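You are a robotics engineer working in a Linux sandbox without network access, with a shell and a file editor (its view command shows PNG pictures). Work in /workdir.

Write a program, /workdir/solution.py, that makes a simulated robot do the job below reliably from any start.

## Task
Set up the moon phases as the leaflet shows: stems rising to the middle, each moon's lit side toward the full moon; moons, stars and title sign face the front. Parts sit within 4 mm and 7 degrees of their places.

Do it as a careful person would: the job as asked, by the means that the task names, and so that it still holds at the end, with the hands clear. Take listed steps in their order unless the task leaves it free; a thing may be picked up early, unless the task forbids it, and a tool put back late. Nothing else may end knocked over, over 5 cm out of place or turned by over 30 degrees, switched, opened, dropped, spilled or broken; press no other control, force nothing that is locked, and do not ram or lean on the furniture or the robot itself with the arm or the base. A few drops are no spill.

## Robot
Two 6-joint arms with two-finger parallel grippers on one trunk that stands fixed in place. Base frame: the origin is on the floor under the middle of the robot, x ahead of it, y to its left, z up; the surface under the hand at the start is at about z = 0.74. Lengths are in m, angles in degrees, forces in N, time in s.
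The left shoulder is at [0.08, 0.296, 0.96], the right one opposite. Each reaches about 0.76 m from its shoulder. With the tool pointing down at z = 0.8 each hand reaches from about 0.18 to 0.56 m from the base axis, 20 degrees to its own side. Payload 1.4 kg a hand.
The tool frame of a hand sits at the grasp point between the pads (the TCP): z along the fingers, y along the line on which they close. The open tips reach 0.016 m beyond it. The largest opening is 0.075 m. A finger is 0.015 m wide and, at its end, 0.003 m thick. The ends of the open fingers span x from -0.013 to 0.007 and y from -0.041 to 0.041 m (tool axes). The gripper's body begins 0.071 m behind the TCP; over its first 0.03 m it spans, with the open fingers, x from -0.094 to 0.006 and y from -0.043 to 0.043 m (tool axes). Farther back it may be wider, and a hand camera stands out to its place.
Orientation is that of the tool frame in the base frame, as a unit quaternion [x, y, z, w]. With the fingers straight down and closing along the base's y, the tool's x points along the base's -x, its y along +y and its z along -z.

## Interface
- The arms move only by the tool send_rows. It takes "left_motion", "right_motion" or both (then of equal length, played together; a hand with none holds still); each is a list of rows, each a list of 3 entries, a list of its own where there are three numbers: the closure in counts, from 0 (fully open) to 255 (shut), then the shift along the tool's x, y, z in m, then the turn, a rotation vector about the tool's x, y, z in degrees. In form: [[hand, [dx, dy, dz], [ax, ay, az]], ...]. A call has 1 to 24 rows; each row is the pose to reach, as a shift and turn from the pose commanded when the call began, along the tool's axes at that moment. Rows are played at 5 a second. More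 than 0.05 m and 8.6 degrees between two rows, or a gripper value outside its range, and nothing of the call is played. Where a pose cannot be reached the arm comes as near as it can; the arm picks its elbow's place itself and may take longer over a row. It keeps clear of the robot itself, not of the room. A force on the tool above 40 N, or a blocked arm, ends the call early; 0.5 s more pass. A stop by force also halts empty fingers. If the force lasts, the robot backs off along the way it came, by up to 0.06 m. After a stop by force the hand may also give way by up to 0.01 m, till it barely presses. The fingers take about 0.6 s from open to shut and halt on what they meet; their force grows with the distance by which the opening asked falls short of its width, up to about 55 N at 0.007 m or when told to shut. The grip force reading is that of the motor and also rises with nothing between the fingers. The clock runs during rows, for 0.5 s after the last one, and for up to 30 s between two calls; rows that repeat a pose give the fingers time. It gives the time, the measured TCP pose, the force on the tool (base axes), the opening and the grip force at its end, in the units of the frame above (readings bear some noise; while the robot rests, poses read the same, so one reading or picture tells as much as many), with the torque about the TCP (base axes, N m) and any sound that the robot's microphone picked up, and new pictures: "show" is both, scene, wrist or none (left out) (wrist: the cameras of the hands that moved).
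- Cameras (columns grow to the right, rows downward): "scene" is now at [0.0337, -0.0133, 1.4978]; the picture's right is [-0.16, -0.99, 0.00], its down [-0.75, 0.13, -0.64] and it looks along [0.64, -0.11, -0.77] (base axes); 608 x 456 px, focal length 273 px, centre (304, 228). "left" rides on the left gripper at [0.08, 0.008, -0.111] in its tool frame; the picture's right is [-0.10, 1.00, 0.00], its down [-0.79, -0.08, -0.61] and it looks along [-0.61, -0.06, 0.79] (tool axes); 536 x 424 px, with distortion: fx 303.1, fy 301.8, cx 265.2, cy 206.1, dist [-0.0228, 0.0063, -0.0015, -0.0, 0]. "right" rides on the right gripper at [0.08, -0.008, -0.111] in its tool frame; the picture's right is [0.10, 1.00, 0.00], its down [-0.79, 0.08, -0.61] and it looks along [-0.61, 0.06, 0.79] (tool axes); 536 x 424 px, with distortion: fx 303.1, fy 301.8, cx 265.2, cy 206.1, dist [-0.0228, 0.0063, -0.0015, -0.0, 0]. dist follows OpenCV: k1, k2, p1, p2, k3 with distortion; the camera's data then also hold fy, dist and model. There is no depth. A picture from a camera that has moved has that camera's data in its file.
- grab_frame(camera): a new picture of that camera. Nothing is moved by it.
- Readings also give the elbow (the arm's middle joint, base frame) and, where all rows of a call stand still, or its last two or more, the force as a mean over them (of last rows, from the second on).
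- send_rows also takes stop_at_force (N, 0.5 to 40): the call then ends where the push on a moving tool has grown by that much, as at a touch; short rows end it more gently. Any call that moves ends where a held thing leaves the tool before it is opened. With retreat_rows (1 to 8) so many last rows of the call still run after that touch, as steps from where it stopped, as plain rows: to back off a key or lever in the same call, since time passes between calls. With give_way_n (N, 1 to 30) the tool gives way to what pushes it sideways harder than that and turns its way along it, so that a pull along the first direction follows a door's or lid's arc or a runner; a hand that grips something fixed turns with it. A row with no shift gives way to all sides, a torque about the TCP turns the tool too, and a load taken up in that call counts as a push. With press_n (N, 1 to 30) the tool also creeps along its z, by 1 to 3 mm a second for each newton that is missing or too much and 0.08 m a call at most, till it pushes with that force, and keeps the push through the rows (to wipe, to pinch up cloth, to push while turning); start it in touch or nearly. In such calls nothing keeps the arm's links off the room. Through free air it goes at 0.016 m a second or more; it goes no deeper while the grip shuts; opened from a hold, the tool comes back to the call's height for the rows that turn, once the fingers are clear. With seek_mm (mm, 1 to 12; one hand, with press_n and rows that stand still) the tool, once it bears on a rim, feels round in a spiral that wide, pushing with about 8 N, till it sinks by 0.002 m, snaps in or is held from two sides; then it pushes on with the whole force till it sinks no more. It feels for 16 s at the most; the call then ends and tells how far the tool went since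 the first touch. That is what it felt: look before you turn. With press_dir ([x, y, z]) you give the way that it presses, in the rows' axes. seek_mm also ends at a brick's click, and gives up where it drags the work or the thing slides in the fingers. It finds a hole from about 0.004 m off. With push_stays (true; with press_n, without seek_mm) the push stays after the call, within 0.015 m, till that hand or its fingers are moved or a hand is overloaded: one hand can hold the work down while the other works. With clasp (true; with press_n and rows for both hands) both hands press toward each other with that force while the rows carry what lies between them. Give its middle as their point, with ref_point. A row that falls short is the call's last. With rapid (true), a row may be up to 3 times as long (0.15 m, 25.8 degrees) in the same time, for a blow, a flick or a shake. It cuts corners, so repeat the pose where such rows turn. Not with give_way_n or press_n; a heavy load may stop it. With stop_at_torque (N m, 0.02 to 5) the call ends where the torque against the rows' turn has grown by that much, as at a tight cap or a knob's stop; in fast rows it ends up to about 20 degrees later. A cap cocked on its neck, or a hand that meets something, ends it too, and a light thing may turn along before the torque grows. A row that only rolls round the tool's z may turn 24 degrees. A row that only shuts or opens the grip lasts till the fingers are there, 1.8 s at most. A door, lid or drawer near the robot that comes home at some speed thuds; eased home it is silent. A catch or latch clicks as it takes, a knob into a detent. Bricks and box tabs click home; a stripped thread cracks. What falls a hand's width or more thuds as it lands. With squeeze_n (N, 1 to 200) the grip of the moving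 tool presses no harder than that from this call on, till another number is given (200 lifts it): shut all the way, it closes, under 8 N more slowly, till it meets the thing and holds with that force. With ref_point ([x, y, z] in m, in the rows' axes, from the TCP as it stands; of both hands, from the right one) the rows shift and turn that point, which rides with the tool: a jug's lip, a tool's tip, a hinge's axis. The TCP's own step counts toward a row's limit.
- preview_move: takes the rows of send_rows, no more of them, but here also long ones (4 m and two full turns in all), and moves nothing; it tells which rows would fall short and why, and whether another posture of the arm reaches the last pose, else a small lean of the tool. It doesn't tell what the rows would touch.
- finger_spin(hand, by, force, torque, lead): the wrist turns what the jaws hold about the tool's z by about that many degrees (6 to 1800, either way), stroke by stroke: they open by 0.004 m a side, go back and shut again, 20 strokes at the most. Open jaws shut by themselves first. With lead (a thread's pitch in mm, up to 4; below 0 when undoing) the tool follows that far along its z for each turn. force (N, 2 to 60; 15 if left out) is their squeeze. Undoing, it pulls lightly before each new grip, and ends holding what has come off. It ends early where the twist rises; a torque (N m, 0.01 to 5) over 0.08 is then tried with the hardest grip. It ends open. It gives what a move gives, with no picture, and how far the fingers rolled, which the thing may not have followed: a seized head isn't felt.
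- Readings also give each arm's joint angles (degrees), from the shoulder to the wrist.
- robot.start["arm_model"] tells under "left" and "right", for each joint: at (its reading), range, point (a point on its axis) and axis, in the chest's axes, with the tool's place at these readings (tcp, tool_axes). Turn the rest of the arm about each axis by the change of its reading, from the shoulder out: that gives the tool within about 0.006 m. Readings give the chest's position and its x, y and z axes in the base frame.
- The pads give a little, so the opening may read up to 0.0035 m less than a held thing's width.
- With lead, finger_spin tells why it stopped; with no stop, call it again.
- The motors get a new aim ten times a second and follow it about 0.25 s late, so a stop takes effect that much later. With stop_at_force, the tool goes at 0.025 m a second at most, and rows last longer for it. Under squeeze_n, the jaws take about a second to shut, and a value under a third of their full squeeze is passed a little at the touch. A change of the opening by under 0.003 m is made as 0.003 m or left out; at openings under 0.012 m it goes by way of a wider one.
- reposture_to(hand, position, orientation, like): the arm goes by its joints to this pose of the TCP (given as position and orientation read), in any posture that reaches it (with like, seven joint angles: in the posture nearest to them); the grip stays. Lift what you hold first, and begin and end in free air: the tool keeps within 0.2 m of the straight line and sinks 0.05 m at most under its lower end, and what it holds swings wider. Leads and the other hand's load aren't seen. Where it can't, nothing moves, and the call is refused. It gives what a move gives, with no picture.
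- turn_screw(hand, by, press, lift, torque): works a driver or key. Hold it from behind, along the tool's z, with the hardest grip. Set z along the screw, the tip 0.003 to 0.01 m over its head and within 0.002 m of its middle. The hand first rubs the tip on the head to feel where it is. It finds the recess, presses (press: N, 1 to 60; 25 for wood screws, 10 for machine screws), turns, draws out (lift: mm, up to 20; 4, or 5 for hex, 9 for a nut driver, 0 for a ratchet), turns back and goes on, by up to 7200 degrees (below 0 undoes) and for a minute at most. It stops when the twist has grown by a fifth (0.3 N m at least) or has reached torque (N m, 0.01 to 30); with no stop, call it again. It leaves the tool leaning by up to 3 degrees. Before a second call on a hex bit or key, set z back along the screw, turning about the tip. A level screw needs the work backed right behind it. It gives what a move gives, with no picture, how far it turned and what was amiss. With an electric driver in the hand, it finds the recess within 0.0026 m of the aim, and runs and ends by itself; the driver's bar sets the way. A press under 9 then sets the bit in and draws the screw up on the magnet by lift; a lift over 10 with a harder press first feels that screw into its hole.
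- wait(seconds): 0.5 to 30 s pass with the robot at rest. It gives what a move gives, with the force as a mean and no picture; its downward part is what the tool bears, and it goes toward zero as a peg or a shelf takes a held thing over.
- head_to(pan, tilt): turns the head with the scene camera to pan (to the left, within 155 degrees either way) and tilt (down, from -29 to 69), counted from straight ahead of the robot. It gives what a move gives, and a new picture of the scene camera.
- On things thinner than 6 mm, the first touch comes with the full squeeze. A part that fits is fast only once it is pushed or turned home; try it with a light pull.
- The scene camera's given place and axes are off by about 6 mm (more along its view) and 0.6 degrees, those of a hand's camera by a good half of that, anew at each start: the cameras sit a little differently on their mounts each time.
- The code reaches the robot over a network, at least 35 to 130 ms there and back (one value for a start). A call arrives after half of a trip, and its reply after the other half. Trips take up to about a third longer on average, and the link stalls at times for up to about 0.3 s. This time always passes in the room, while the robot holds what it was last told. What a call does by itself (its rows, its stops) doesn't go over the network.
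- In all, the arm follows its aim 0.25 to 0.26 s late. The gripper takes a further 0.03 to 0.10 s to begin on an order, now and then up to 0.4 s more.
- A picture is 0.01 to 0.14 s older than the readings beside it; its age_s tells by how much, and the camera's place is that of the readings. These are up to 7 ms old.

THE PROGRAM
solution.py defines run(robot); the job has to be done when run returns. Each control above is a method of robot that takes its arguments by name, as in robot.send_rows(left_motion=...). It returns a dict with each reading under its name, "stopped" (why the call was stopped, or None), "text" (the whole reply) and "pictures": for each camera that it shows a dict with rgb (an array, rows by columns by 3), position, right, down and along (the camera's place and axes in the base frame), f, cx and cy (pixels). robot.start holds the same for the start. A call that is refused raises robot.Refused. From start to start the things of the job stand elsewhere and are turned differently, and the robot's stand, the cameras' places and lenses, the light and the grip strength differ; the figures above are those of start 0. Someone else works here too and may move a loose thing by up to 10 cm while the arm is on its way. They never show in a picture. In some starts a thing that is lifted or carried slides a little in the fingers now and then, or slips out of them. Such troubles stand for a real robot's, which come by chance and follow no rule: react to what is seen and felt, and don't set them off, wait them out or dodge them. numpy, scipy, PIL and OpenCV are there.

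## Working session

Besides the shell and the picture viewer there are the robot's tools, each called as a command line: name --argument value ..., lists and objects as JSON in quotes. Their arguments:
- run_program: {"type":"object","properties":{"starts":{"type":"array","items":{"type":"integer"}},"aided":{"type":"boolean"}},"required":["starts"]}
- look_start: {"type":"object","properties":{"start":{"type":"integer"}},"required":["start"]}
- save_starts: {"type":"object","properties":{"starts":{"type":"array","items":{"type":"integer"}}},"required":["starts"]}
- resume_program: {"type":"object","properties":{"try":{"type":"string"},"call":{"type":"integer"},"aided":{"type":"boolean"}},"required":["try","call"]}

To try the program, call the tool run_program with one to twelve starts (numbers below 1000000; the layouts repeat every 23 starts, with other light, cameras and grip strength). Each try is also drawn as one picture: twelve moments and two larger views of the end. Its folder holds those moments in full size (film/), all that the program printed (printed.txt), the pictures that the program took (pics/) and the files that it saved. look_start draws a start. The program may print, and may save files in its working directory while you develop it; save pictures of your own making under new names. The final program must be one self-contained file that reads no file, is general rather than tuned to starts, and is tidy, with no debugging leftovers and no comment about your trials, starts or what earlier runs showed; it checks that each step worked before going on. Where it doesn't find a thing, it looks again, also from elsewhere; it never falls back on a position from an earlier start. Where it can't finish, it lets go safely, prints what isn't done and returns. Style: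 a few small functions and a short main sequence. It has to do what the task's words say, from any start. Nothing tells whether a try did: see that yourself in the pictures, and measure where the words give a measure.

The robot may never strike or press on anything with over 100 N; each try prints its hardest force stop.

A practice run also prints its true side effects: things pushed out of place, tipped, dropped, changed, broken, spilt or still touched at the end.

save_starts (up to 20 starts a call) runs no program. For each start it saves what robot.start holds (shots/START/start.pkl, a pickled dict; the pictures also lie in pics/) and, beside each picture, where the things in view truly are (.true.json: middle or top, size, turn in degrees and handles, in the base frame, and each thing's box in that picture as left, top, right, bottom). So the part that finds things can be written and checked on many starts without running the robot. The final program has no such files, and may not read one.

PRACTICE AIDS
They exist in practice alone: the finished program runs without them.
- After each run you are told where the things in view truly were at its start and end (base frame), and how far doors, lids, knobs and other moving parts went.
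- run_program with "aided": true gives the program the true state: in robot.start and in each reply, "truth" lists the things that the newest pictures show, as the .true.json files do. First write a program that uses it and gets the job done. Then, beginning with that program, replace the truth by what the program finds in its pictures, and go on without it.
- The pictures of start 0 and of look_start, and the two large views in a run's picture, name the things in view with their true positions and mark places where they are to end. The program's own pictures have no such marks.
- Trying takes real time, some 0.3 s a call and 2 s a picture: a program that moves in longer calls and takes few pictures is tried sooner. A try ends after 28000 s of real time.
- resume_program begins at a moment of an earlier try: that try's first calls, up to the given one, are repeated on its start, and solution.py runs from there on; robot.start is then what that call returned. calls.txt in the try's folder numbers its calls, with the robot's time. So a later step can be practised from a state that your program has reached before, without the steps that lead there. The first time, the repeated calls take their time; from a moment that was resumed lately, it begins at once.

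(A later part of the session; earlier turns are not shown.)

```bash
cd /workdir && cat src/e_arm.py src/f_plan.py
```

```text
# ---------------------------------------------------------------- one arm

class Arm:
    """An arm whose readings are corrected by what its camera sees.

    error holds six joint offsets and a shift that lead from the read pose to the true one.
    lag is how far the joints trail their aim.
    """

    def __init__(self, robot, kit, name):
        self.robot, self.kit, self.name, self.side = robot, kit, name, 1 if name == "left" else -1
        self.note(robot.start)
        self.aim, self.gap, self.lag, self.error = self.read, OPEN, np.zeros(6), np.zeros(9)
        self.usual, self.wood, self.last_fix = np.zeros(9), None, np.zeros(3)
        self.doubt = np.diag(np.r_[1, 1.5, 1.5, 2, 2, 2.5, 0.012, 0.012, 0.004] ** 2)
        self.mount = inv(self.read) @ Shot(robot.start["pictures"][name]).camera

    def note(self, reply):
        self.read = pose(Rotation.from_quat(reply[self.name + "_orientation"]), reply[self.name + "_position"])
        self.opening = reply[self.name + "_finger_gap"]

    def corrected(self, error):
        return shift(*error[6:]) @ tool_pose(self.side, joints(self.side, self.read) + error[:6])

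    @property
    def pose(self):
        return self.corrected(self.error)

    @property
    def held(self):
        return next((part for part in self.kit.parts if part.on is self), None)

    def ease(self, T):
        """Degrees to the nearest joint limit; the stretched elbow counts as a wide limit."""
        q = joints(self.side, shift(*-self.usual[6:]) @ T) - self.usual[:6]
        return np.minimum(np.minimum(q - JOINT_LOW, JOINT_HIGH - q).min(-1), (q[..., 2] - 24) / 2.5)

    def obstacles(self):
        hull = np.vstack(finger_corners(self.other.opening) + [BODY_POINTS])
        return np.vstack([self.kit.cloud(self.held), put(self.other.pose, hull)])

    def room(self, T, gap, cloud, load=None):
        """Clearance of the hand at T, and of its arm from the other one, even if that draws back."""
        others = [(self.other.side, self.other.pose @ shift(z=-back)) for back in (0, 0.05)]
        return min(clearance(T, gap, cloud, load), min(arm_gap((self.side, T), other) for other in others) - 0.015)

    def learn(self, true_pose):
        """Kalman step that makes the corrected pose agree with the one that the camera gave."""
        self.doubt += np.diag(np.r_[[0.2] * 6, [0.002] * 3] ** 2)
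        for _ in range(2):
            now = self.pose
            J = np.stack([between(now, self.corrected(self.error + step)) for step in np.eye(9) * 1e-4], 1) / 1e-4
            gain = self.doubt @ J.T @ inv(J @ self.doubt @ J.T + np.eye(6) * 1e-10)
            self.error = self.error + gain @ between(now, true_pose)
        self.doubt -= gain @ J @ self.doubt

    def joints_for(self, T):
        return joints(self.side, shift(*-self.error[6:]) @ T) - self.error[:6] - self.lag

    def rows(self, aims):
        """The aims as rows; their turns go on steadily past a half turn."""
        rows, last = [], np.zeros(3)
        for step in (between(self.aim, T) for T in aims):
            angle = np.degrees(step[3:])
            last = min(angle, angle * (1 - 360 / (norm(angle) + 1e-9)), key=lambda way: norm(way - last))
            rows.append([int(round(255 * (1 - self.gap / OPEN))), step[:3].tolist(), last.tolist()])
        return {self.name + "_motion": rows}

    def can_play(self, aims):
        return "fall short" not in self.robot.preview_move(**self.rows(aims[::-(1 + len(aims) // 24)][::-1]))["text"]

    def play(self, aims, gap=None):
        """Sends a list of aims as rows. A stop or a pose out of reach is a setback."""
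        self.gap = self.gap if gap is None else min(gap, OPEN)
        for first in range(0, len(aims), 20):
            try:
                reply = self.robot.send_rows(**self.rows(aims[first:first + 20]))
            except self.robot.Refused as refusal:
                raise Setback(f"{self.name} arm: {refusal}") from None
            self.note(reply)
            self.aim = aims[first:first + 20][-1]
            trouble = reply["stopped"] or "out of reach" in reply["text"] and "a pose is out of reach"
            if self.held and (self.opening < 0.0015 or "left the tool" in reply["text"]):
                trouble = f"the {self.held.name} has slipped out"
                self.held.lose()
            if trouble:
                self.aim, self.lag = self.read, np.zeros(6)
                raise Setback(f"{self.name} arm: {trouble}")

    def ramp(self, q, step=0.035, twist=7):
        """Aims on the joints' straight way to each of the joint vectors q in turn."""
        aims, last = [], joints(self.side, self.aim)
        for goal in q:
            probes = [tool_pose(self.side, last + (goal - last) * k / 8) for k in range(9)]
            moves = np.array([between(a, b) for a, b in zip(probes, probes[1:])])
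            count = 1 + int(8 * max(norm(moves[:, :3], axis=1).max() / step,
                                    np.degrees(norm(moves[:, 3:], axis=1).max()) / twist))
            aims += [tool_pose(self.side, last + (goal - last) * (k + 1) / count) for k in range(count)]
            last = goal
        return aims

    def glide(self, *path, step=0.012, gap=None):
        """Short moves through the given poses."""
        aims = self.ramp([self.joints_for(T) for T in path], step, 5)
        self.play(aims + aims[-1:], gap)

    def sidle(self, goal):
        """A short move that ends with the unloaded joints turning the same way each time, so that their play is alike."""
        q = self.joints_for(goal)
        aims = self.ramp([q + SIDLE, q], 0.012, 5)
        self.play(aims + aims[-1:])

    def rest_here(self):
        """Takes the present lag as given, so that the next move starts from where the hand truly is."""
        self.lag = joints(self.side, self.read) - joints(self.side, self.aim)

    def relax(self):
        """Aims at where the hand is, so that it pushes no more."""
        self.lag = np.zeros(6)
        self.play(self.ramp([joints(self.side, self.read)], 0.008, 3))

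    def settle(self, goal, tip, tolerance=0.0006):
        """Comes down onto a pose with every joint moving the same way each time, till the tip is there."""
        for trust in (1, 0.6, 0.5, 0.4, 0.4, 0.4):
            q, lag = self.joints_for(goal), self.lag
            rise = self.joints_for(shift(z=0.008) @ goal) - q
            back = rise + np.r_[0.6, 0.5 * np.sign(rise[1:4]), 0.9, 0.9]
            self.play(self.ramp([q + back * share for share in (1, 1, 0.65, 0.35, 0.15, 0.05, 0, 0)]))
            self.rest_here()
            miss = put(self.pose, tip) - put(goal, tip)
            if norm(miss[:2]) < tolerance and abs(miss[2]) < 0.002:
                return
            self.lag = lag + trust * (self.lag - lag)

    def fingers(self, gap):
        self.play([self.aim] * 3, gap)

    def draw_up(self, height):
        """Lifts a held part straight out of its seat, easing it round so that it does not jam."""
        start, lead = self.pose, 0.0
        while self.pose[2, 3] < start[2, 3] + height:
            if lead > 0.035:
                raise Setback(f"the {self.held.name} is stuck")
            was, rock = self.pose[2, 3], 0.002 * (lead > 0.018)
            drift = (start - self.pose)[:2, 3] / 2
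            self.play([shift(*drift * k / 4 + rock * np.array(way), 0.0015 * k) @ self.aim
                       for k, way in enumerate(((1, 1), (-1, 1), (-1, -1), (0, 0)), 1)])
            lead += 0.006 - (self.pose[2, 3] - was)
        self.rest_here()

    def retreat(self):
        """Stops pushing and draws back: upward with a load, else along the opened fingers."""
        with suppress(Setback):
            self.relax()
            if self.held:
                self.draw_up(0.025)
            else:
                self.fingers(max(self.gap, self.opening + SPARE))
                self.glide(self.pose @ shift(z=-0.035))

    def way_room(self, way, gap, cloud, load):
        """How much more room than needed there is on a way through joint vectors; less is needed near its ends."""
        legs = [a + (b - a) * k for a, b in zip(way, way[1:]) for k in span(0, 1, 3 / (abs(b - a).max() + 3))]
        poses = [tool_pose(self.side, q) for q in legs]
        needed = [min(0.03, 0.004 + 0.25 * min(norm((T - end)[:3, 3]) for end in (poses[0], poses[-1]))) for T in poses]
        return min(self.room(T, gap, cloud, load) - need for T, need in zip(poses, needed))

    def way_to(self, goal, gap):
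        """Aims for a longer way, with the shoulder raised as far as it takes to keep clear of everything."""
        self.lag, held = np.zeros(6), self.held
        cloud, load = self.obstacles(), held and put(held.local, held.points[::3])
        start, end = joints(self.side, self.pose), joints(self.side, goal)
        lifts, rise = sorted(itertools.product((0, 8, 16, 28, 42), repeat=2), key=sum), np.array([0, -1, 0, 0.7, 0, 0])
        best, detours = (-1, None), np.random.default_rng(0).normal(0, 9, (2 * len(lifts), 2, 6))
        for (up, down), (out, back) in zip(lifts * 3, [(0, 0)] * len(lifts) + list(detours)):
            way = [start, *np.clip([start + out + up * rise, end + back + down * rise], WAY_LOW, JOINT_HIGH - 4), end]
            room = self.way_room(way, max(self.opening, gap or 0), cloud, load)
            if room > best[0]:
                aims = self.ramp([np.clip(self.joints_for(tool_pose(self.side, q)), JOINT_LOW, JOINT_HIGH) for q in way[1:]])
                if self.can_play(aims):
                    best = room, aims + aims[-1:]
                    chosen = way
            if best[0] >= -0.008 * np.any(out):
                break
        if -1 < best[0] < -0.002: print("   tight way", self.name, round(best[0], 3), self.why(chosen, max(self.opening, gap or 0), cloud, load))
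        return best[1]

    def travel(self, *goals, gap=None):
        """Goes to the first of the goals to which there is a way."""
        for goal in goals:
            aims = self.way_to(goal, gap)
            if aims:
                return self.play(aims, gap)
        raise Blocked(f"the {self.name} arm finds no way")

    def park(self):
        """Raises the hand out of the head camera's view and out of the other arm's way."""
        rest = np.array([22 * self.side, -15, 95, 80, 0, 0])
        if abs(joints(self.side, self.pose) - rest).max() > 6:
            self.travel(tool_pose(self.side, rest))

    def look(self):
        """A new picture, placed by the corrected pose. A stretched arm is given time to come to rest."""
        if joints(self.side, self.read)[2] < 32:
            self.note(self.robot.wait(seconds=1.5))
        reply = self.robot.grab_frame(camera=self.name)
        shot = Shot(reply["pictures"][self.name])
        shot.camera = self.pose @ self.mount
        return shot

    def view_of(self, part, frame, low=0.0):
        """Edge model, about a frame that rides with the part, of what hands and neighbours leave in view of it."""
        to_part, to_frame = inv(frame) @ part.pose, inv(frame)
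        solids = [(to_frame @ p.pose, faces) for p in self.kit.parts if p.known for faces in p.cores]
        for arm in (self, self.other):
            sides = [arm.pose @ np.diag([1, sign, 1, 1]) @ shift(y=arm.opening / 2) for sign in (1, -1)]
            solids += [(to_frame @ T, faces) for T in sides for faces in FINGER_FACES] + [(to_frame @ arm.pose, BODY_FACES[0])]
        return lambda eye: unhidden(moved(to_part, part.edges(put(inv(to_part), eye), low)), eye, solids)

    def find_fingers(self):
        """Corrects the camera's mount by the outline of the open fingers; tells whether it found them."""
        ends = [(ends + [0, self.opening / 2, 0]) * [1, sign, 1] for ends in FINGER_OUTLINE for sign in (1, -1)]
        outline = np.vstack([line(*pair, min(0.003, norm(pair[1] - pair[0]) / 4)) for pair in ends])
        seen, quality = search(self.look(), lambda eye: outline, self.pose, [0.005] * 3 + [0.35] * 3, 20,
                               zooms=span(0.91, 1.09, 0.03))
        if quality > 0.75:
            self.mount = inv(seen) @ self.pose @ self.mount
        return quality > 0.75

    def past_hands(self, shot):
        """A picture without what the hands and their loads cover."""
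        for arm in (self, self.other):
            load = [put(arm.held.local, solid) for solid in arm.held.solids] if arm.held else []
            shot = shot.without(arm.pose, finger_corners(arm.opening) + BODY[:1] + load)
        return shot

    def locate(self, board, wide=False):
        """Takes a picture, fits a board in it and corrects the arm's pose, and the picture's, by it."""
        shot, model = self.look(), self.kit.model(board)
        middle = shift(*put(inv(board.pose), self.pose[:3, 3]))

        def about_hand(eye):
            return moved(inv(middle), model(put(middle, eye)))
        way_since = norm(middle[:3, 3] - self.last_fix)
        guess, spread = board.pose @ middle, np.array([0.01, 0.01, 0.01, 2, 2, 3]) * min(0.25 + way_since / 0.15, 1)
        seen, quality = search(self.past_hands(shot), about_hand, guess, spread, 70 if wide else 30, span(-4, 4, 2), (0.95, 1, 1.05))
        self.quality = quality
        if quality < 0.45:
            raise Setback(f"the {board.name} is not where it was")
        self.learn(guess @ inv(seen) @ self.pose)
        shot.camera, self.last_fix = self.pose @ self.mount, put(inv(board.pose), self.pose[:3, 3])
        return shot


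# ---------------------------------------------------------------- choosing grips


def comfort(arm, poses, gap, cloud, load=None):
    """1 or more where the poses are easy to reach and have room, 0 or less where they cannot be had."""
    score = min(arm.ease(np.array(poses)).min() / 10, 1.3)
    for T in poses:
        if score > 0:
            score = min(score, (clearance(T, gap, cloud, load) + 0.002) / 0.011)
    return score


def blindness(arm, T, spot, cloud):
    """A penalty for a spot that the hand's camera would not see well."""
    camera = T @ arm.mount
    ray = put(inv(camera), spot)
    P = put(inv(camera), cloud)
    share = P @ ray / (ray @ ray)
    ahead = (share > 0) & (share < 1 - 0.02 / norm(ray))
    free = norm(P - share[:, None] * ray, axis=1)[ahead].min(initial=1)
    return max(0, np.degrees(np.arctan2(-ray[1], ray[2])) - 27) / 6 + max(0, 0.012 - free) / 0.012


def near(cloud, T, radius=0.3):
    return cloud[norm(cloud - T[:3, 3], axis=1) < radius]


def way_in(T):
    return [T @ shift(z=-back) for back in (0, 0.02, 0.045)]


def pick_options(arm, part, grip, width, cloud):
    """The best comfort with which a part can be lifted in this grip, and the part's turn for it."""
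    options = []
    for yaw in range(0, 360, 10) if part.period == 0 else [0]:
        T = part.pose @ turn("z", yaw) @ grip
        score = comfort(arm, way_in(T) + [shift(z=0.03) @ T], width + SPARE, cloud)
        if score > 0:
            score *= 1 - 0.5 * min(blindness(arm, T, put(T, [0, 0, 0.02]), cloud), 1)
        options.append((score - 0.002 * abs(joints(arm.side, T)[4:]).sum(), yaw))
    return max(options)


def place_options(arm, part, grip, width, cloud):
    """The best merit with which a part can be set in, and by how much it is then turned from its place."""
    options, place = [], arm.kit.stand.pose @ part.place
    for yaw in [0] if part.lean else range(-180, 180, 10):
        T = place @ turn("z", yaw) @ turn("x", part.lean) @ grip
        over = shift(z=part.depth + 0.015) @ T
        score = comfort(arm, way_in(T) + [over], width + SPARE, cloud)
        if score > 0:
            left = abs(wrap(yaw, part.period)) if part.period else 0
            hidden = blindness(arm, shift(z=part.depth + 0.004) @ T, put(place, [0, 0, part.depth - 0.004]), cloud)
            score -= min(hidden, 1) + 0.25 * (left > 0) + left / 400 + 0.002 * abs(joints(arm.side, T)[4:]).sum()
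        else:
            score = -3 + min(arm.ease(np.array([T, over])).min() / 10, clearance(T, width + SPARE, cloud) / 0.005, 0)
        options.append((score, yaw))
    return max(options)


def plan_transfer(arms, part):
    """The arm, grip, width and turn that take a part to its place most comfortably."""
    kit, best = arms[0].kit, (-3, None)
    cloud = kit.cloud(part)
    here, there = near(cloud, part.pose), near(kit.cloud(part, part.stem), kit.stand.pose @ part.place)
    for arm, (grip, width) in itertools.product(arms, part.grips):
        picking, pick_yaw = pick_options(arm, part, grip, width, here)
        if picking > 0:
            placing = place_options(arm, part, grip, width, there)[0]
            merit = (min(picking, placing) + 0.3 * (picking + placing) - lean_of(grip @ turn("y", 180)) / 150
                     - grip[2, 3] * 2 - part.misgiving(arm, grip))
            if merit > best[0]:
                best = merit, (arm, grip, width, pick_yaw)
    if best[1] is None:
        raise Blocked(f"no grip takes the {part.name} to its place")
    arms[0].merit = best[0]
    return best[1]


def plan_twist(arms, part, angle):
    """The arm, grip and swing that turn a part in its seat by the angle, or as far toward it as can be."""
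    cloud, best = near(arms[0].kit.cloud(part, part.stem), part.pose), (-9, None)
    for arm, (grip, width) in itertools.product(arms, part.grips):
        start = min(comfort(arm, way_in(part.pose @ grip), width + SPARE, cloud), 1)
        hidden = min(blindness(arm, part.pose @ grip, put(part.pose, [0, 0, part.middle]), cloud), 1)
        for total in (angle, angle - part.period * np.sign(angle)):
            score = start
            for swing in span(0, total, 10)[1:]:
                if score > 0:
                    score = min(score, comfort(arm, way_in(part.pose @ turn("z", swing) @ grip), width + SPARE, cloud))
                left = abs(wrap(angle - swing, part.period))
                merit = (score - 0.4 * (left > 1) - left / 90 - abs(swing) / 900 - 0.3 * hidden
                         - lean_of(grip @ turn("y", 180)) / 150 - 5 * width - part.misgiving(arm, grip))
                if score > 0 and left < max(0.9 * abs(angle), 1) and merit > best[0]:
                    best = merit, (arm, grip, width, swing)
    if best[1] is None:
        raise Blocked(f"no grip turns the {part.name} to the front")
    arms[0].merit = best[0]
    return best[1]
```

```bash
cd /workdir && cat src/f_route.py src/g_steps.py
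```

```text
# ---------------------------------------------------------------- a good place for the stand

def excess(value, limit, scale):
    return (np.maximum(value - limit, 0) / scale) ** 2


def stand_costs(kit, states):
    """For poses of the stand (x, y, yaw): the toll for passing through, and how awkward it is to work there."""
    yaws = np.radians(states[:, 2:])
    spine = states[:, None, :2] + span(-0.195, 0.195, 0.015)[:, None] * np.c_[np.cos(yaws), np.sin(yaws)][:, None]
    free, low = np.ones((600, 600), np.uint8), np.array([-0.3, -0.75])
    for thing in kit.boards[1:] + [kit.leaflet] * kit.leaflet.known:
        points = put(thing.pose, thing.points)
        cells = (points[points[:, 2] < TABLE + 0.05, :2] - low) / CELL
        cv2.fillConvexPoly(free, cv2.convexHull(cells[:, ::-1].round().astype(np.int32)), 0)
    rows, columns = ((spine - low) / CELL).round().astype(int).transpose(2, 0, 1)
    room = cv2.distanceTransform(free, cv2.DIST_L2, 5)[rows, columns].min(1) * CELL - 0.032
    left, right = (norm(spine - [0.06, y], axis=2) for y in (0.3, -0.3))
    middle, nearest = np.minimum(left, right)[:, 13], spine[..., 0].min(1)
    toll = (1 + excess(-room, -0.035, 0.008) + 300 * (room < 0) + excess(middle, 0.49, 0.02)
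            + excess(-states[:, 0], -0.3, 0.02) + excess(-nearest, -0.2, 0.01) + excess(abs(spine[..., 1]).max(1), 0.35, 0.01))
    own_end = np.maximum(left.min(1), right.min(1))
    awkward = (excess(right.max(1), 0.57, 0.04) + excess(left[:, 3:-3].max(1), 0.58, 0.04) + excess(own_end, 0.43, 0.03)
               + excess(-nearest, -0.36, 0.03) + excess(abs(wrap(states[:, 2] + 85)), 5, 12) + excess(-room, -0.06, 0.025))
    return toll, awkward


def stand_route(kit):
    """The way on which the stand gets to where it faces the robot and both arms reach its holes.

    Gives the poses on the way and how much is gained by going there.
    """
    now, steps = np.r_[kit.stand.pose[:2, 3], yaw_of(kit.stand.pose)], np.array([0.015, 0.015, 5])
    axes = [np.arange(low + (value - low) % step, high, step)
            for value, step, low, high in zip(now, steps, (0.18, -0.33, -180), (0.69, 0.33, 180))]
    states, index = lattice(*axes), np.arange(np.prod([len(a) for a in axes])).reshape([len(a) for a in axes])
    toll, awkward = stand_costs(kit, states)
    moves = [move for move in itertools.product((-1, 0, 1), repeat=3) if move > (0, 0, 0)]
    sources, targets = np.tile(index.ravel(), len(moves)), np.concatenate([np.roll(index, m, (0, 1, 2)).ravel() for m in moves])
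    change = states[targets] - states[sources]
    lengths = norm(np.c_[change[:, :2], wrap(change[:, 2]) / 400], axis=1) * (toll[sources] + toll[targets]) / 2
    graph = coo_matrix((np.where(norm(change[:, :2], axis=1) < 0.03, lengths, 99), (sources, targets)))
    first = norm((states - now) / steps, axis=1).argmin()
    distance, previous = dijkstra(graph, False, first, True)
    route = [(distance + awkward).argmin()]
    while route[-1] != first:
        route.append(previous[route[-1]])
    return [upright(x, y, TABLE, yaw) for x, y, yaw in states[route[::-1]]], awkward[first] - awkward[route[0]]


STAND_GRIPS = [shift(x, 0, 0.007) @ turn("x", lean) @ hand(yaw, tilt) @ shift(z=-0.016)
               for x, lean, yaw, tilt in itertools.product((0, -0.03, 0.03), (0, -10, 10), (0, 180), (0, 10, 20, 30))]


def plan_slide(arms, route):
    """The arm and grip that take the stand farthest along its route, and how many poses that is."""
    stand = arms[0].kit.stand
    cloud, best = near(arms[0].kit.cloud(stand), route[0], 0.6), (0, None)
    for arm, grip in itertools.product(arms, STAND_GRIPS):
        easy = arm.ease(np.array(route) @ grip)
        first = min(arm.ease(np.array(way_in(route[0] @ grip))))
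        if first > 3:
            count = np.argmin(np.r_[easy > np.minimum(3 + np.arange(len(route)), 8), False])
            count = next((k for k in range(count) if clearance(shift(z=0.01) @ route[k] @ grip, OPEN, cloud) < 0.008), count)
            merit = (count * (1 - 4 * abs(grip[0, 3]) - abs(grip[2, 1]) - lean_of(grip @ turn("y", 180)) / 300)
                     * min(0.4 + first / 20, 1) / (1 + 3 * stand.misgiving(arm, grip)))
            if merit > best[0]:
                best = merit, (arm, grip, count)
    if best[1] is None:
        raise Setback("no grip moves the stand")
    return best[1]


# ---------------------------------------------------------------- taking and setting parts

def measure_standing(arm, part, views, loosely=False):
    """Refines the pose of a part that stands on a board, unless it is hidden; loosely, if it may not sit right."""
    board = part.on
    model = arm.view_of(part, part.pose, max(0.0, board.size[2] - part.local[2, 3] + 0.002))
    if sum(len(model(view.eye(part.pose))) for view in views) >= 14:
        play = np.array(part.play) * ([1.5, 1.5, 6, 1.5, 1.5, 1] if loosely else 1)
        seen, quality = fit(views, model, part.pose, play, (7, 5, 3, 2, 2)[not loosely:])
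        if quality < 0.4:
            raise Missing(part)
        part.local = inv(board.pose) @ seen


def look_at(arm, thing):
    view = arm.locate(thing.on or thing)
    if thing.on:
        measure_standing(arm, thing, [view])


def by_brass(shot, tone):
    """The picture with only those edges counting that lie next to brass."""
    return shot.changed(likely=cv2.dilate(colour_maps(shot, tone)[..., 1], np.ones((3, 3))))


def fit_held(arm, own, side, low):
    """The poses of a hand and of its load that fit this hand's picture and the other's, and the tallies of the fit."""
    part, stand, pads = arm.held, arm.kit.stand, arm.pose @ shift(z=0.006)
    to_part, to_stand, model = inv(pads) @ part.pose, inv(pads) @ stand.pose, arm.view_of(part, pads, low)
    terms = [(side, model, lambda x: pads @ nudge(x[:6]) @ nudge(x[6:])),
             (own, model, lambda x: pads @ nudge(x[6:])),
             (arm.past_hands(own.changed(likely=np.ones_like(own.likely))), arm.kit.model(stand),
              lambda x: pads @ inv(nudge(x[:6])) @ to_stand)]
    x, tally = adjust(terms, [0.006, 0.006, 0.006, 1.5, 1.5, 1.5, 0.0015, 0.0007, 0.0015, 1, 2, 1], np.zeros(12))
    return pads @ nudge(x[:6]) @ shift(z=-0.006), shift(z=0.006) @ nudge(x[6:]) @ to_part, tally


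def likeliest_slip(arm, views):
    """The pose in the hand that fits the pictures best, of all that a part gets by sliding and turning between the pads."""
    part, pads = arm.held, shift(z=0.006)
    slips = lattice(span(-0.012, 0.012, 0.0015), span(-0.033, 0.015, 0.0015), span(-45, 45, 2.5))
    along, model = part.local[:3, 2], arm.view_of(part, arm.pose)
    across = np.cross([0, 1, 0], along)
    moves = [pads @ turn("y", angle) @ shift(*a * across + b * along - pads[:3, 3]) for a, b, angle in slips]
    total = sum(votes(shot.past(arm.kit.but(part, part.stem)), model(shot.eye(arm.pose)), arm.pose @ moves) for shot in views)
    return moves[(total - abs(slips) @ [200, 150, 0.2]).argmax()] @ part.local


def measure_held(arm, views, low=0.0, carried=False):
    """Refines the poses of a hand and of its load by the pictures of both hands; tells whether the other one sees the load."""
    part = arm.held
    pair = [by_brass(shot, board_tone(shot, arm.kit.stand)) for shot in views] if isinstance(part, Stem) else views
    fits = [fit_held(arm, *pair, low)]
    if carried or share(fits[0][2][0]) < 0.6 and not low:
        part.local = likeliest_slip(arm, pair)
        fits.append(fit_held(arm, *pair, low))
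    print("      merits", [(f[2][:2].ravel().round(), (f[2][:2] @ [1, -0.55]).sum().round()) for f in fits], between(fits[0][1], fits[-1][1])[:3] * 1000)
    true_pose, part.local, tally = fits[np.argmax([(f[2][:2] @ [1, -0.55]).sum() - 8 * k for k, f in enumerate(fits)])]
    arm.log(f"hand {share(tally).round(2)} {tally[0, 1]}", between(arm.pose, true_pose))
    arm.learn(true_pose)
    views[0].camera = arm.pose @ arm.mount
    return tally[0, 0] > 0.45 * tally[0, 1] - 3


def both_views(arm):
    return [each.locate(arm.kit.stand) for each in (arm, arm.other)]


def look_from(arm, spot, heading, tilt, distance=0.28, shunned=None):
    """Brings the hand's camera to see a spot from near a heading and tilt, and not along the shunned heading."""
    cloud, options = near(arm.obstacles(), shift(*spot), 0.6), []
    for yaw, lean in itertools.product(range(-80, 81, 10), range(-10, 51, 10)):
        R = hand(heading + yaw, lean)
        for extra, aside in itertools.product((0, 0.04, 0.08, 0.12), (-0.3, 0, 0.3)):
            T = shift(*spot - put(R @ arm.mount, (distance + extra) * np.array([aside, -0.22, 0.975]))) @ R
            sight = np.degrees(np.arctan2(*(spot - (T @ arm.mount)[:3, 3])[1::-1]))
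            along = 0 if shunned is None else max(0, 1 - abs(wrap(sight - shunned, 180)) / 25)
            options.append((-(wrap(sight - heading) / 60) ** 2 / 2 - abs(lean - tilt) / 200 - 2 * extra - abs(aside) / 2 - along, T))
    easy, best = arm.ease(np.array([T for _, T in options])), []
    for score, T in sorted([(s + min(e / 12, 1), T) for (s, T), e in zip(options, easy) if e > 4], key=lambda o: -o[0]):
        if len(best) < 6 or score > best[-1][0]:
            score -= 4 * max(0, 1 - arm.room(T, OPEN, cloud) / 0.03) + blindness(arm, T, spot, cloud)
            best = sorted(best + [(score, T)], key=lambda b: -b[0])[:6]
    arm.travel(*[T for _, T in best], gap=OPEN)


def bearing(arm, spot):
    return np.degrees(np.arctan2(spot[1] - 0.3 * arm.side, spot[0] - 0.06))


def watch(arm, spot, aside=0):
    """Brings this hand's camera to see a spot at about a right angle to the other hand's view."""
    sight = spot - (arm.other.pose @ arm.other.mount)[:3, 3]
    across = np.degrees(np.arctan2(sight[1], sight[0])) + 90
    own = bearing(arm, spot)
    look_from(arm, spot, own + 0.8 * wrap(across - own, 180) + aside, 25, 0.22, yaw_of(arm.kit.stand.pose))


def standoff(arm, T, gap, least=0.04):
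    """The nearest pose behind T that has room for the errors of a long move."""
    cloud = arm.kit.cloud()
    poses = [T @ shift(z=-back) for back in span(least, 0.1, 0.01)]
    poses = [P for P in poses if arm.ease(P) > 0] or poses[:1]
    return max(poses, key=lambda P: min(clearance(P, gap, cloud), 0.018))


def shut_on(arm, part, width, gap):
    arm.fingers(0)
    print("   opening", arm.opening)
    if not max(width - 0.0065, 0.001) < arm.opening < width + 0.004:
        arm.fingers(gap)
        raise Missing(part)
    arm.rest_here()


def grasp(arm, part, grip, width):
    """Brings the fingers round a standing part by sight, shuts them and checks that it is between them."""
    cloud, part.tried = arm.kit.cloud(part, part.stem), [(arm, grip)]
    gap = width + SPARE * (2 if clearance(part.pose @ grip, width + 2 * SPARE, cloud) > 0.003 else 1.25)
    arm.other.park()
    arm.travel(standoff(arm, part.pose @ grip, gap), gap=gap)
    look_at(arm, part)
    arm.glide(part.pose @ grip @ shift(z=-0.04), part.pose @ grip @ shift(z=-0.025))
    for _ in range(4):
        arm.rest_here()
        look_at(arm, part)
        miss = between(arm.pose, part.pose @ grip)
        arm.log("grasp", miss)
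        if abs(miss[1]) < 0.001 and norm(miss[:3]) < 0.003:
            break
        if norm(miss[:3]) < 0.01:
            arm.settle(part.pose @ grip, [0, 0, 0], 0.001)
        else:
            arm.glide(part.pose @ grip)
    if norm(between(arm.pose, part.pose @ grip)[:3]) > 0.008:
        raise Setback(f"the {arm.name} hand does not get to the {part.name}")
    shut_on(arm, part, width, gap)
    look_at(arm, part)
    offset = between(arm.pose, part.pose @ grip)
    arm.log("in hand", offset)
    part.on, part.local = arm, nudge(offset * [1, 0, 1, 0, 1, 0]) @ inv(grip)


def release(arm, part, width, watched=False):
    """Lets go of a part that sits in the stand, draws back and looks how it stands."""
    stand = arm.kit.stand
    local = inv(stand.pose) @ part.pose
    part.on, part.local = stand, upright(*part.place[:3, 3], yaw_of(local))
    if part.lean:
        arm.relax()
    arm.fingers(width + SPARE)
    arm.glide(arm.pose @ shift(z=-0.025), standoff(arm, arm.pose, arm.gap))
    measure_standing(arm, part, both_views(arm) if watched else [arm.locate(stand)], loosely=True)
    arm.log("stands", between(part.place, part.local))


def right_up(arm, part):
    """A moon that is heavier on its lit side sags that way, so it is levered a little to its dark side."""
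    if part.stem:
        seat, weight = upright(*put(arm.kit.stand.pose @ part.place, [0, 0, -0.004]), yaw_of(part.pose)), min(1 + part.terminator, 1)
        for out, lean in weight * np.array([(0.0035, 6), (0.001, 3)]):
            ways = [seat @ way @ inv(part.local) for way in (shift(-out) @ turn("y", -lean), shift(-out - lean / 2500))]
            arm.glide(max(ways, key=lambda T: min(arm.ease(T), 3)), step=0.002)


def entrance(kit, part, yaw):
    """The pose of a part that is about to enter its hole, or to slip over its stem."""
    T = kit.stand.pose @ part.place @ upright(0, 0, part.depth, yaw) @ turn("x", part.lean)
    if part.stem:
        T[:3, 3] = put(part.stem.pose, [0, 0, part.stem.length])
    return T


def align(arm, part, yaw, offset):
    """Brings the held part to a pose given from its entrance, by the sight of both hands; tells whether they see it."""
    for attempt in range(5):
        views = both_views(arm)
        if not measure_held(arm, views, carried=attempt == 0):
            print("SETBACK (unseen in align)")
            return False
        if part.stem:
            measure_standing(arm, part.stem, views)
        goal = entrance(arm.kit, part, yaw) @ offset
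        miss = between(goal, part.pose)
        arm.log("align", miss)
        if attempt and norm(miss[:2]) < 0.0009 and abs(miss[2]) < 0.0025 and norm(miss[3:]) < np.radians(1.5):
            break
        arm.settle(goal @ inv(part.local), part.local[:3, 3])
    return True


def sink(arm, part, mouth):
    """Lowers the held part in small steps, pushing only lightly; tells whether it went in."""
    lead = 0.0
    while True:
        sunk = mouth[2, 3] - part.pose[2, 3]
        arm.log(f"sink {lead:.4f}", between(mouth, part.pose))
        if sunk > part.depth - 0.002 or lead > (0.012 if sunk > 0.002 else 0.0065):
            return sunk > 0.6 * part.depth
        step = 0.004 if sunk > 0.002 else 0.0025
        drift = (mouth - part.pose)[:2, 3]
        if norm(drift) > 0.006:
            return False
        arm.play([shift(*drift * k / 4, -step * k / 2) @ arm.aim for k in (1, 2)])
        lead += step - (mouth[2, 3] - part.pose[2, 3] - sunk)


def plug_in(arm, part, yaw, attempt):
    """One try at getting a pin into its hole or a socket over its stem."""
    aside = shift(*0.001 * np.array([(0, 0), (0, 0), (0, 0), (1, 0), (-1, 0), (0, 1), (0, -1)][attempt]))
    if not (align(arm, part, yaw, aside @ shift(z=0.003)) and sink(arm, part, entrance(arm.kit, part, yaw) @ aside)):
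        return False
    seen = measure_held(arm, both_views(arm), 0 if part.stem else part.depth + 0.002)
    miss = between(entrance(arm.kit, part, yaw), part.pose)
    arm.log("seated", miss)
    return seen and norm(miss[:2]) < 0.0045 and miss[2] < -0.5 * part.depth


def slot_in(arm, sign, yaw, attempt):
    """One try at the slot: the end farther from the grip dips in first, then strokes along the slot work the rest in."""
    far = 1 if inv(sign.local)[0, 3] < 0 else -1

    def at(x, y, z, pitch):
        return turn("x", -sign.lean) @ shift(far * x / 1000, y / 1000, z / 1000) @ turn("y", far * pitch) @ turn("x", sign.lean)
    if not align(arm, sign, yaw, at(-1, 1.2, 5, 1)):
        return False
    mouth, to_tool = entrance(arm.kit, sign, yaw), inv(sign.local)
    for stroke in ((-1, 1.2, -3, 1), (16, 0, -3, 1), (10, -6, -5, 0), (-14, -4, -6, 0), (14, -4, -7, 0), (0, -4, -13, 0)):
        arm.glide(mouth @ at(*stroke) @ to_tool, step=0.003)
        arm.log("slot", between(mouth @ turn("x", -sign.lean), sign.pose))
    seen = measure_held(arm, both_views(arm), 0.005)
    ends = put(inv(arm.kit.stand.pose @ sign.place) @ sign.pose, [(-0.05, 0, 0), (0.05, 0, 0)])
    print("   ends", ends.ravel() * 1000)
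    return seen and abs(ends[:, 1]).max() < 0.003 and ends[:, 2].max() < sign.depth - 0.002


def insert(arm, part, yaw):
    mouth = entrance(arm.kit, part, yaw)
    arm.travel(mouth @ shift(z=0.02) @ inv(part.local))
    arm.locate(arm.kit.stand)
    for attempt in range(7):
        if attempt % 2 == 0:
            watch(arm.other, put(mouth, [0, 0, 0.005]), (0, -35, 35, 0)[attempt // 2])
        if (slot_in if part.lean else plug_in)(arm, part, yaw, attempt):
            return
        arm.draw_up(mouth[2, 3] + 0.012 - part.pose[2, 3])
    raise Setback(f"the {part.name} does not go in")


def pick(arms, part):
    arm, grip, width, yaw = plan_transfer(arms, part)
    print(part.name, arm.name, width, "tilt", round(lean_of(grip @ turn("y", 180))), grip[:3, 3], yaw, arms[0].merit)
    part.local = part.local @ turn("z", yaw)
    grasp(arm, part, grip, width)
    arm.glide(shift(z=0.035) @ arm.pose, step=0.006)


def place(arm, part):
    kit, width = arm.kit, arm.opening
    yaw = place_options(arm, part, inv(part.local), width, near(kit.cloud(part, part.stem), kit.stand.pose @ part.place))[1]
    print("   place", yaw)
    insert(arm, part, yaw)
    right_up(arm, part)
    release(arm, part, width, watched=True)


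def off_front(part):
    return wrap(yaw_of(part.place) - yaw_of(part.local), part.period) if part.period else 0


def off_place(part):
    return norm(put(part.local - part.place, [0, 0, part.middle])[:2])


def straight(part):
    return abs(off_front(part)) < 3.5 and (part.stem is None or off_place(part) < 0.0033)


def turn_held(arm, part, swing, end):
    """Turns a gripped part in its seat by about the swing, till its yaw is the end."""
    stand = arm.kit.stand
    seat = put(stand.pose @ part.place, [0, 0, -0.003])
    for _ in range(3):
        now = yaw_of(part.pose)
        swing += wrap(end - now - swing, part.period)
        arm.log(f"swing {swing:.1f}", between(stand.pose @ part.place, part.pose))
        if abs(swing) < 1:
            return
        arm.glide(*[upright(*seat, now + a) @ inv(part.local) for a in span(0, swing, 8)[1:]])
        arm.lag[[0, 4, 5]] = (joints(arm.side, arm.read) - joints(arm.side, arm.aim))[[0, 4, 5]]
        arm.locate(stand)
        swing = 0


def twist(arms, part):
    """Turns a part in its seat, in as many strokes as it takes, till it faces the front and stands upright."""
    for _ in range(6):
        if straight(part):
            return
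        angle = off_front(part)
        arm, grip, width, swing = plan_twist(arms, part, angle)
        print(" twist", part.name, arm.name, width, "tilt", round(lean_of(grip @ turn("y", 180))), grip[:3, 3], angle, swing, arms[0].merit)
        end = yaw_of(part.pose) + swing
        grasp(arm, part, grip, width)
        try:
            turn_held(arm, part, swing, end)
            right_up(arm, part)
        finally:
            release(arm, part, width)
    raise Setback(f"the {part.name} does not turn to the front")


def slide(arm, grip, route):
    """Slides the stand along a route with part of its weight taken up, leading it by as much as it trails."""
    stand, lead = arm.kit.stand, np.zeros(3)

    def short_of(T):
        return np.r_[(T - stand.pose)[:2, 3], wrap(yaw_of(T) - yaw_of(stand.pose))]
    grasp(arm, stand, grip, stand.size[1])
    try:
        for T in route[:-1:2] + route[-1:] * 4:
            if T is route[-1] and (abs(short_of(T)) < [0.005, 0.005, 2]).all():
                break
            x, y, yaw = np.clip(lead + 0.5 * short_of(T), [-0.045, -0.045, -10], [0.045, 0.045, 10])
            arm.glide(shift(x, y, 0.031) @ T @ turn("z", yaw) @ inv(stand.local))
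            print("   slide", short_of(T) * [1000, 1000, 1], lead * [1000, 1000, 1])
            lead = np.clip(lead + 0.6 * short_of(T), [-0.035, -0.035, -8], [0.035, 0.035, 8])
            if (abs(short_of(T)) > [0.04, 0.04, 15]).any():
                raise Setback("the stand does not follow")
    finally:
        stand.on, stand.local = None, level(stand.pose)
        arm.relax()
        arm.fingers(OPEN)
        arm.glide(arm.pose @ shift(z=-0.05))
```

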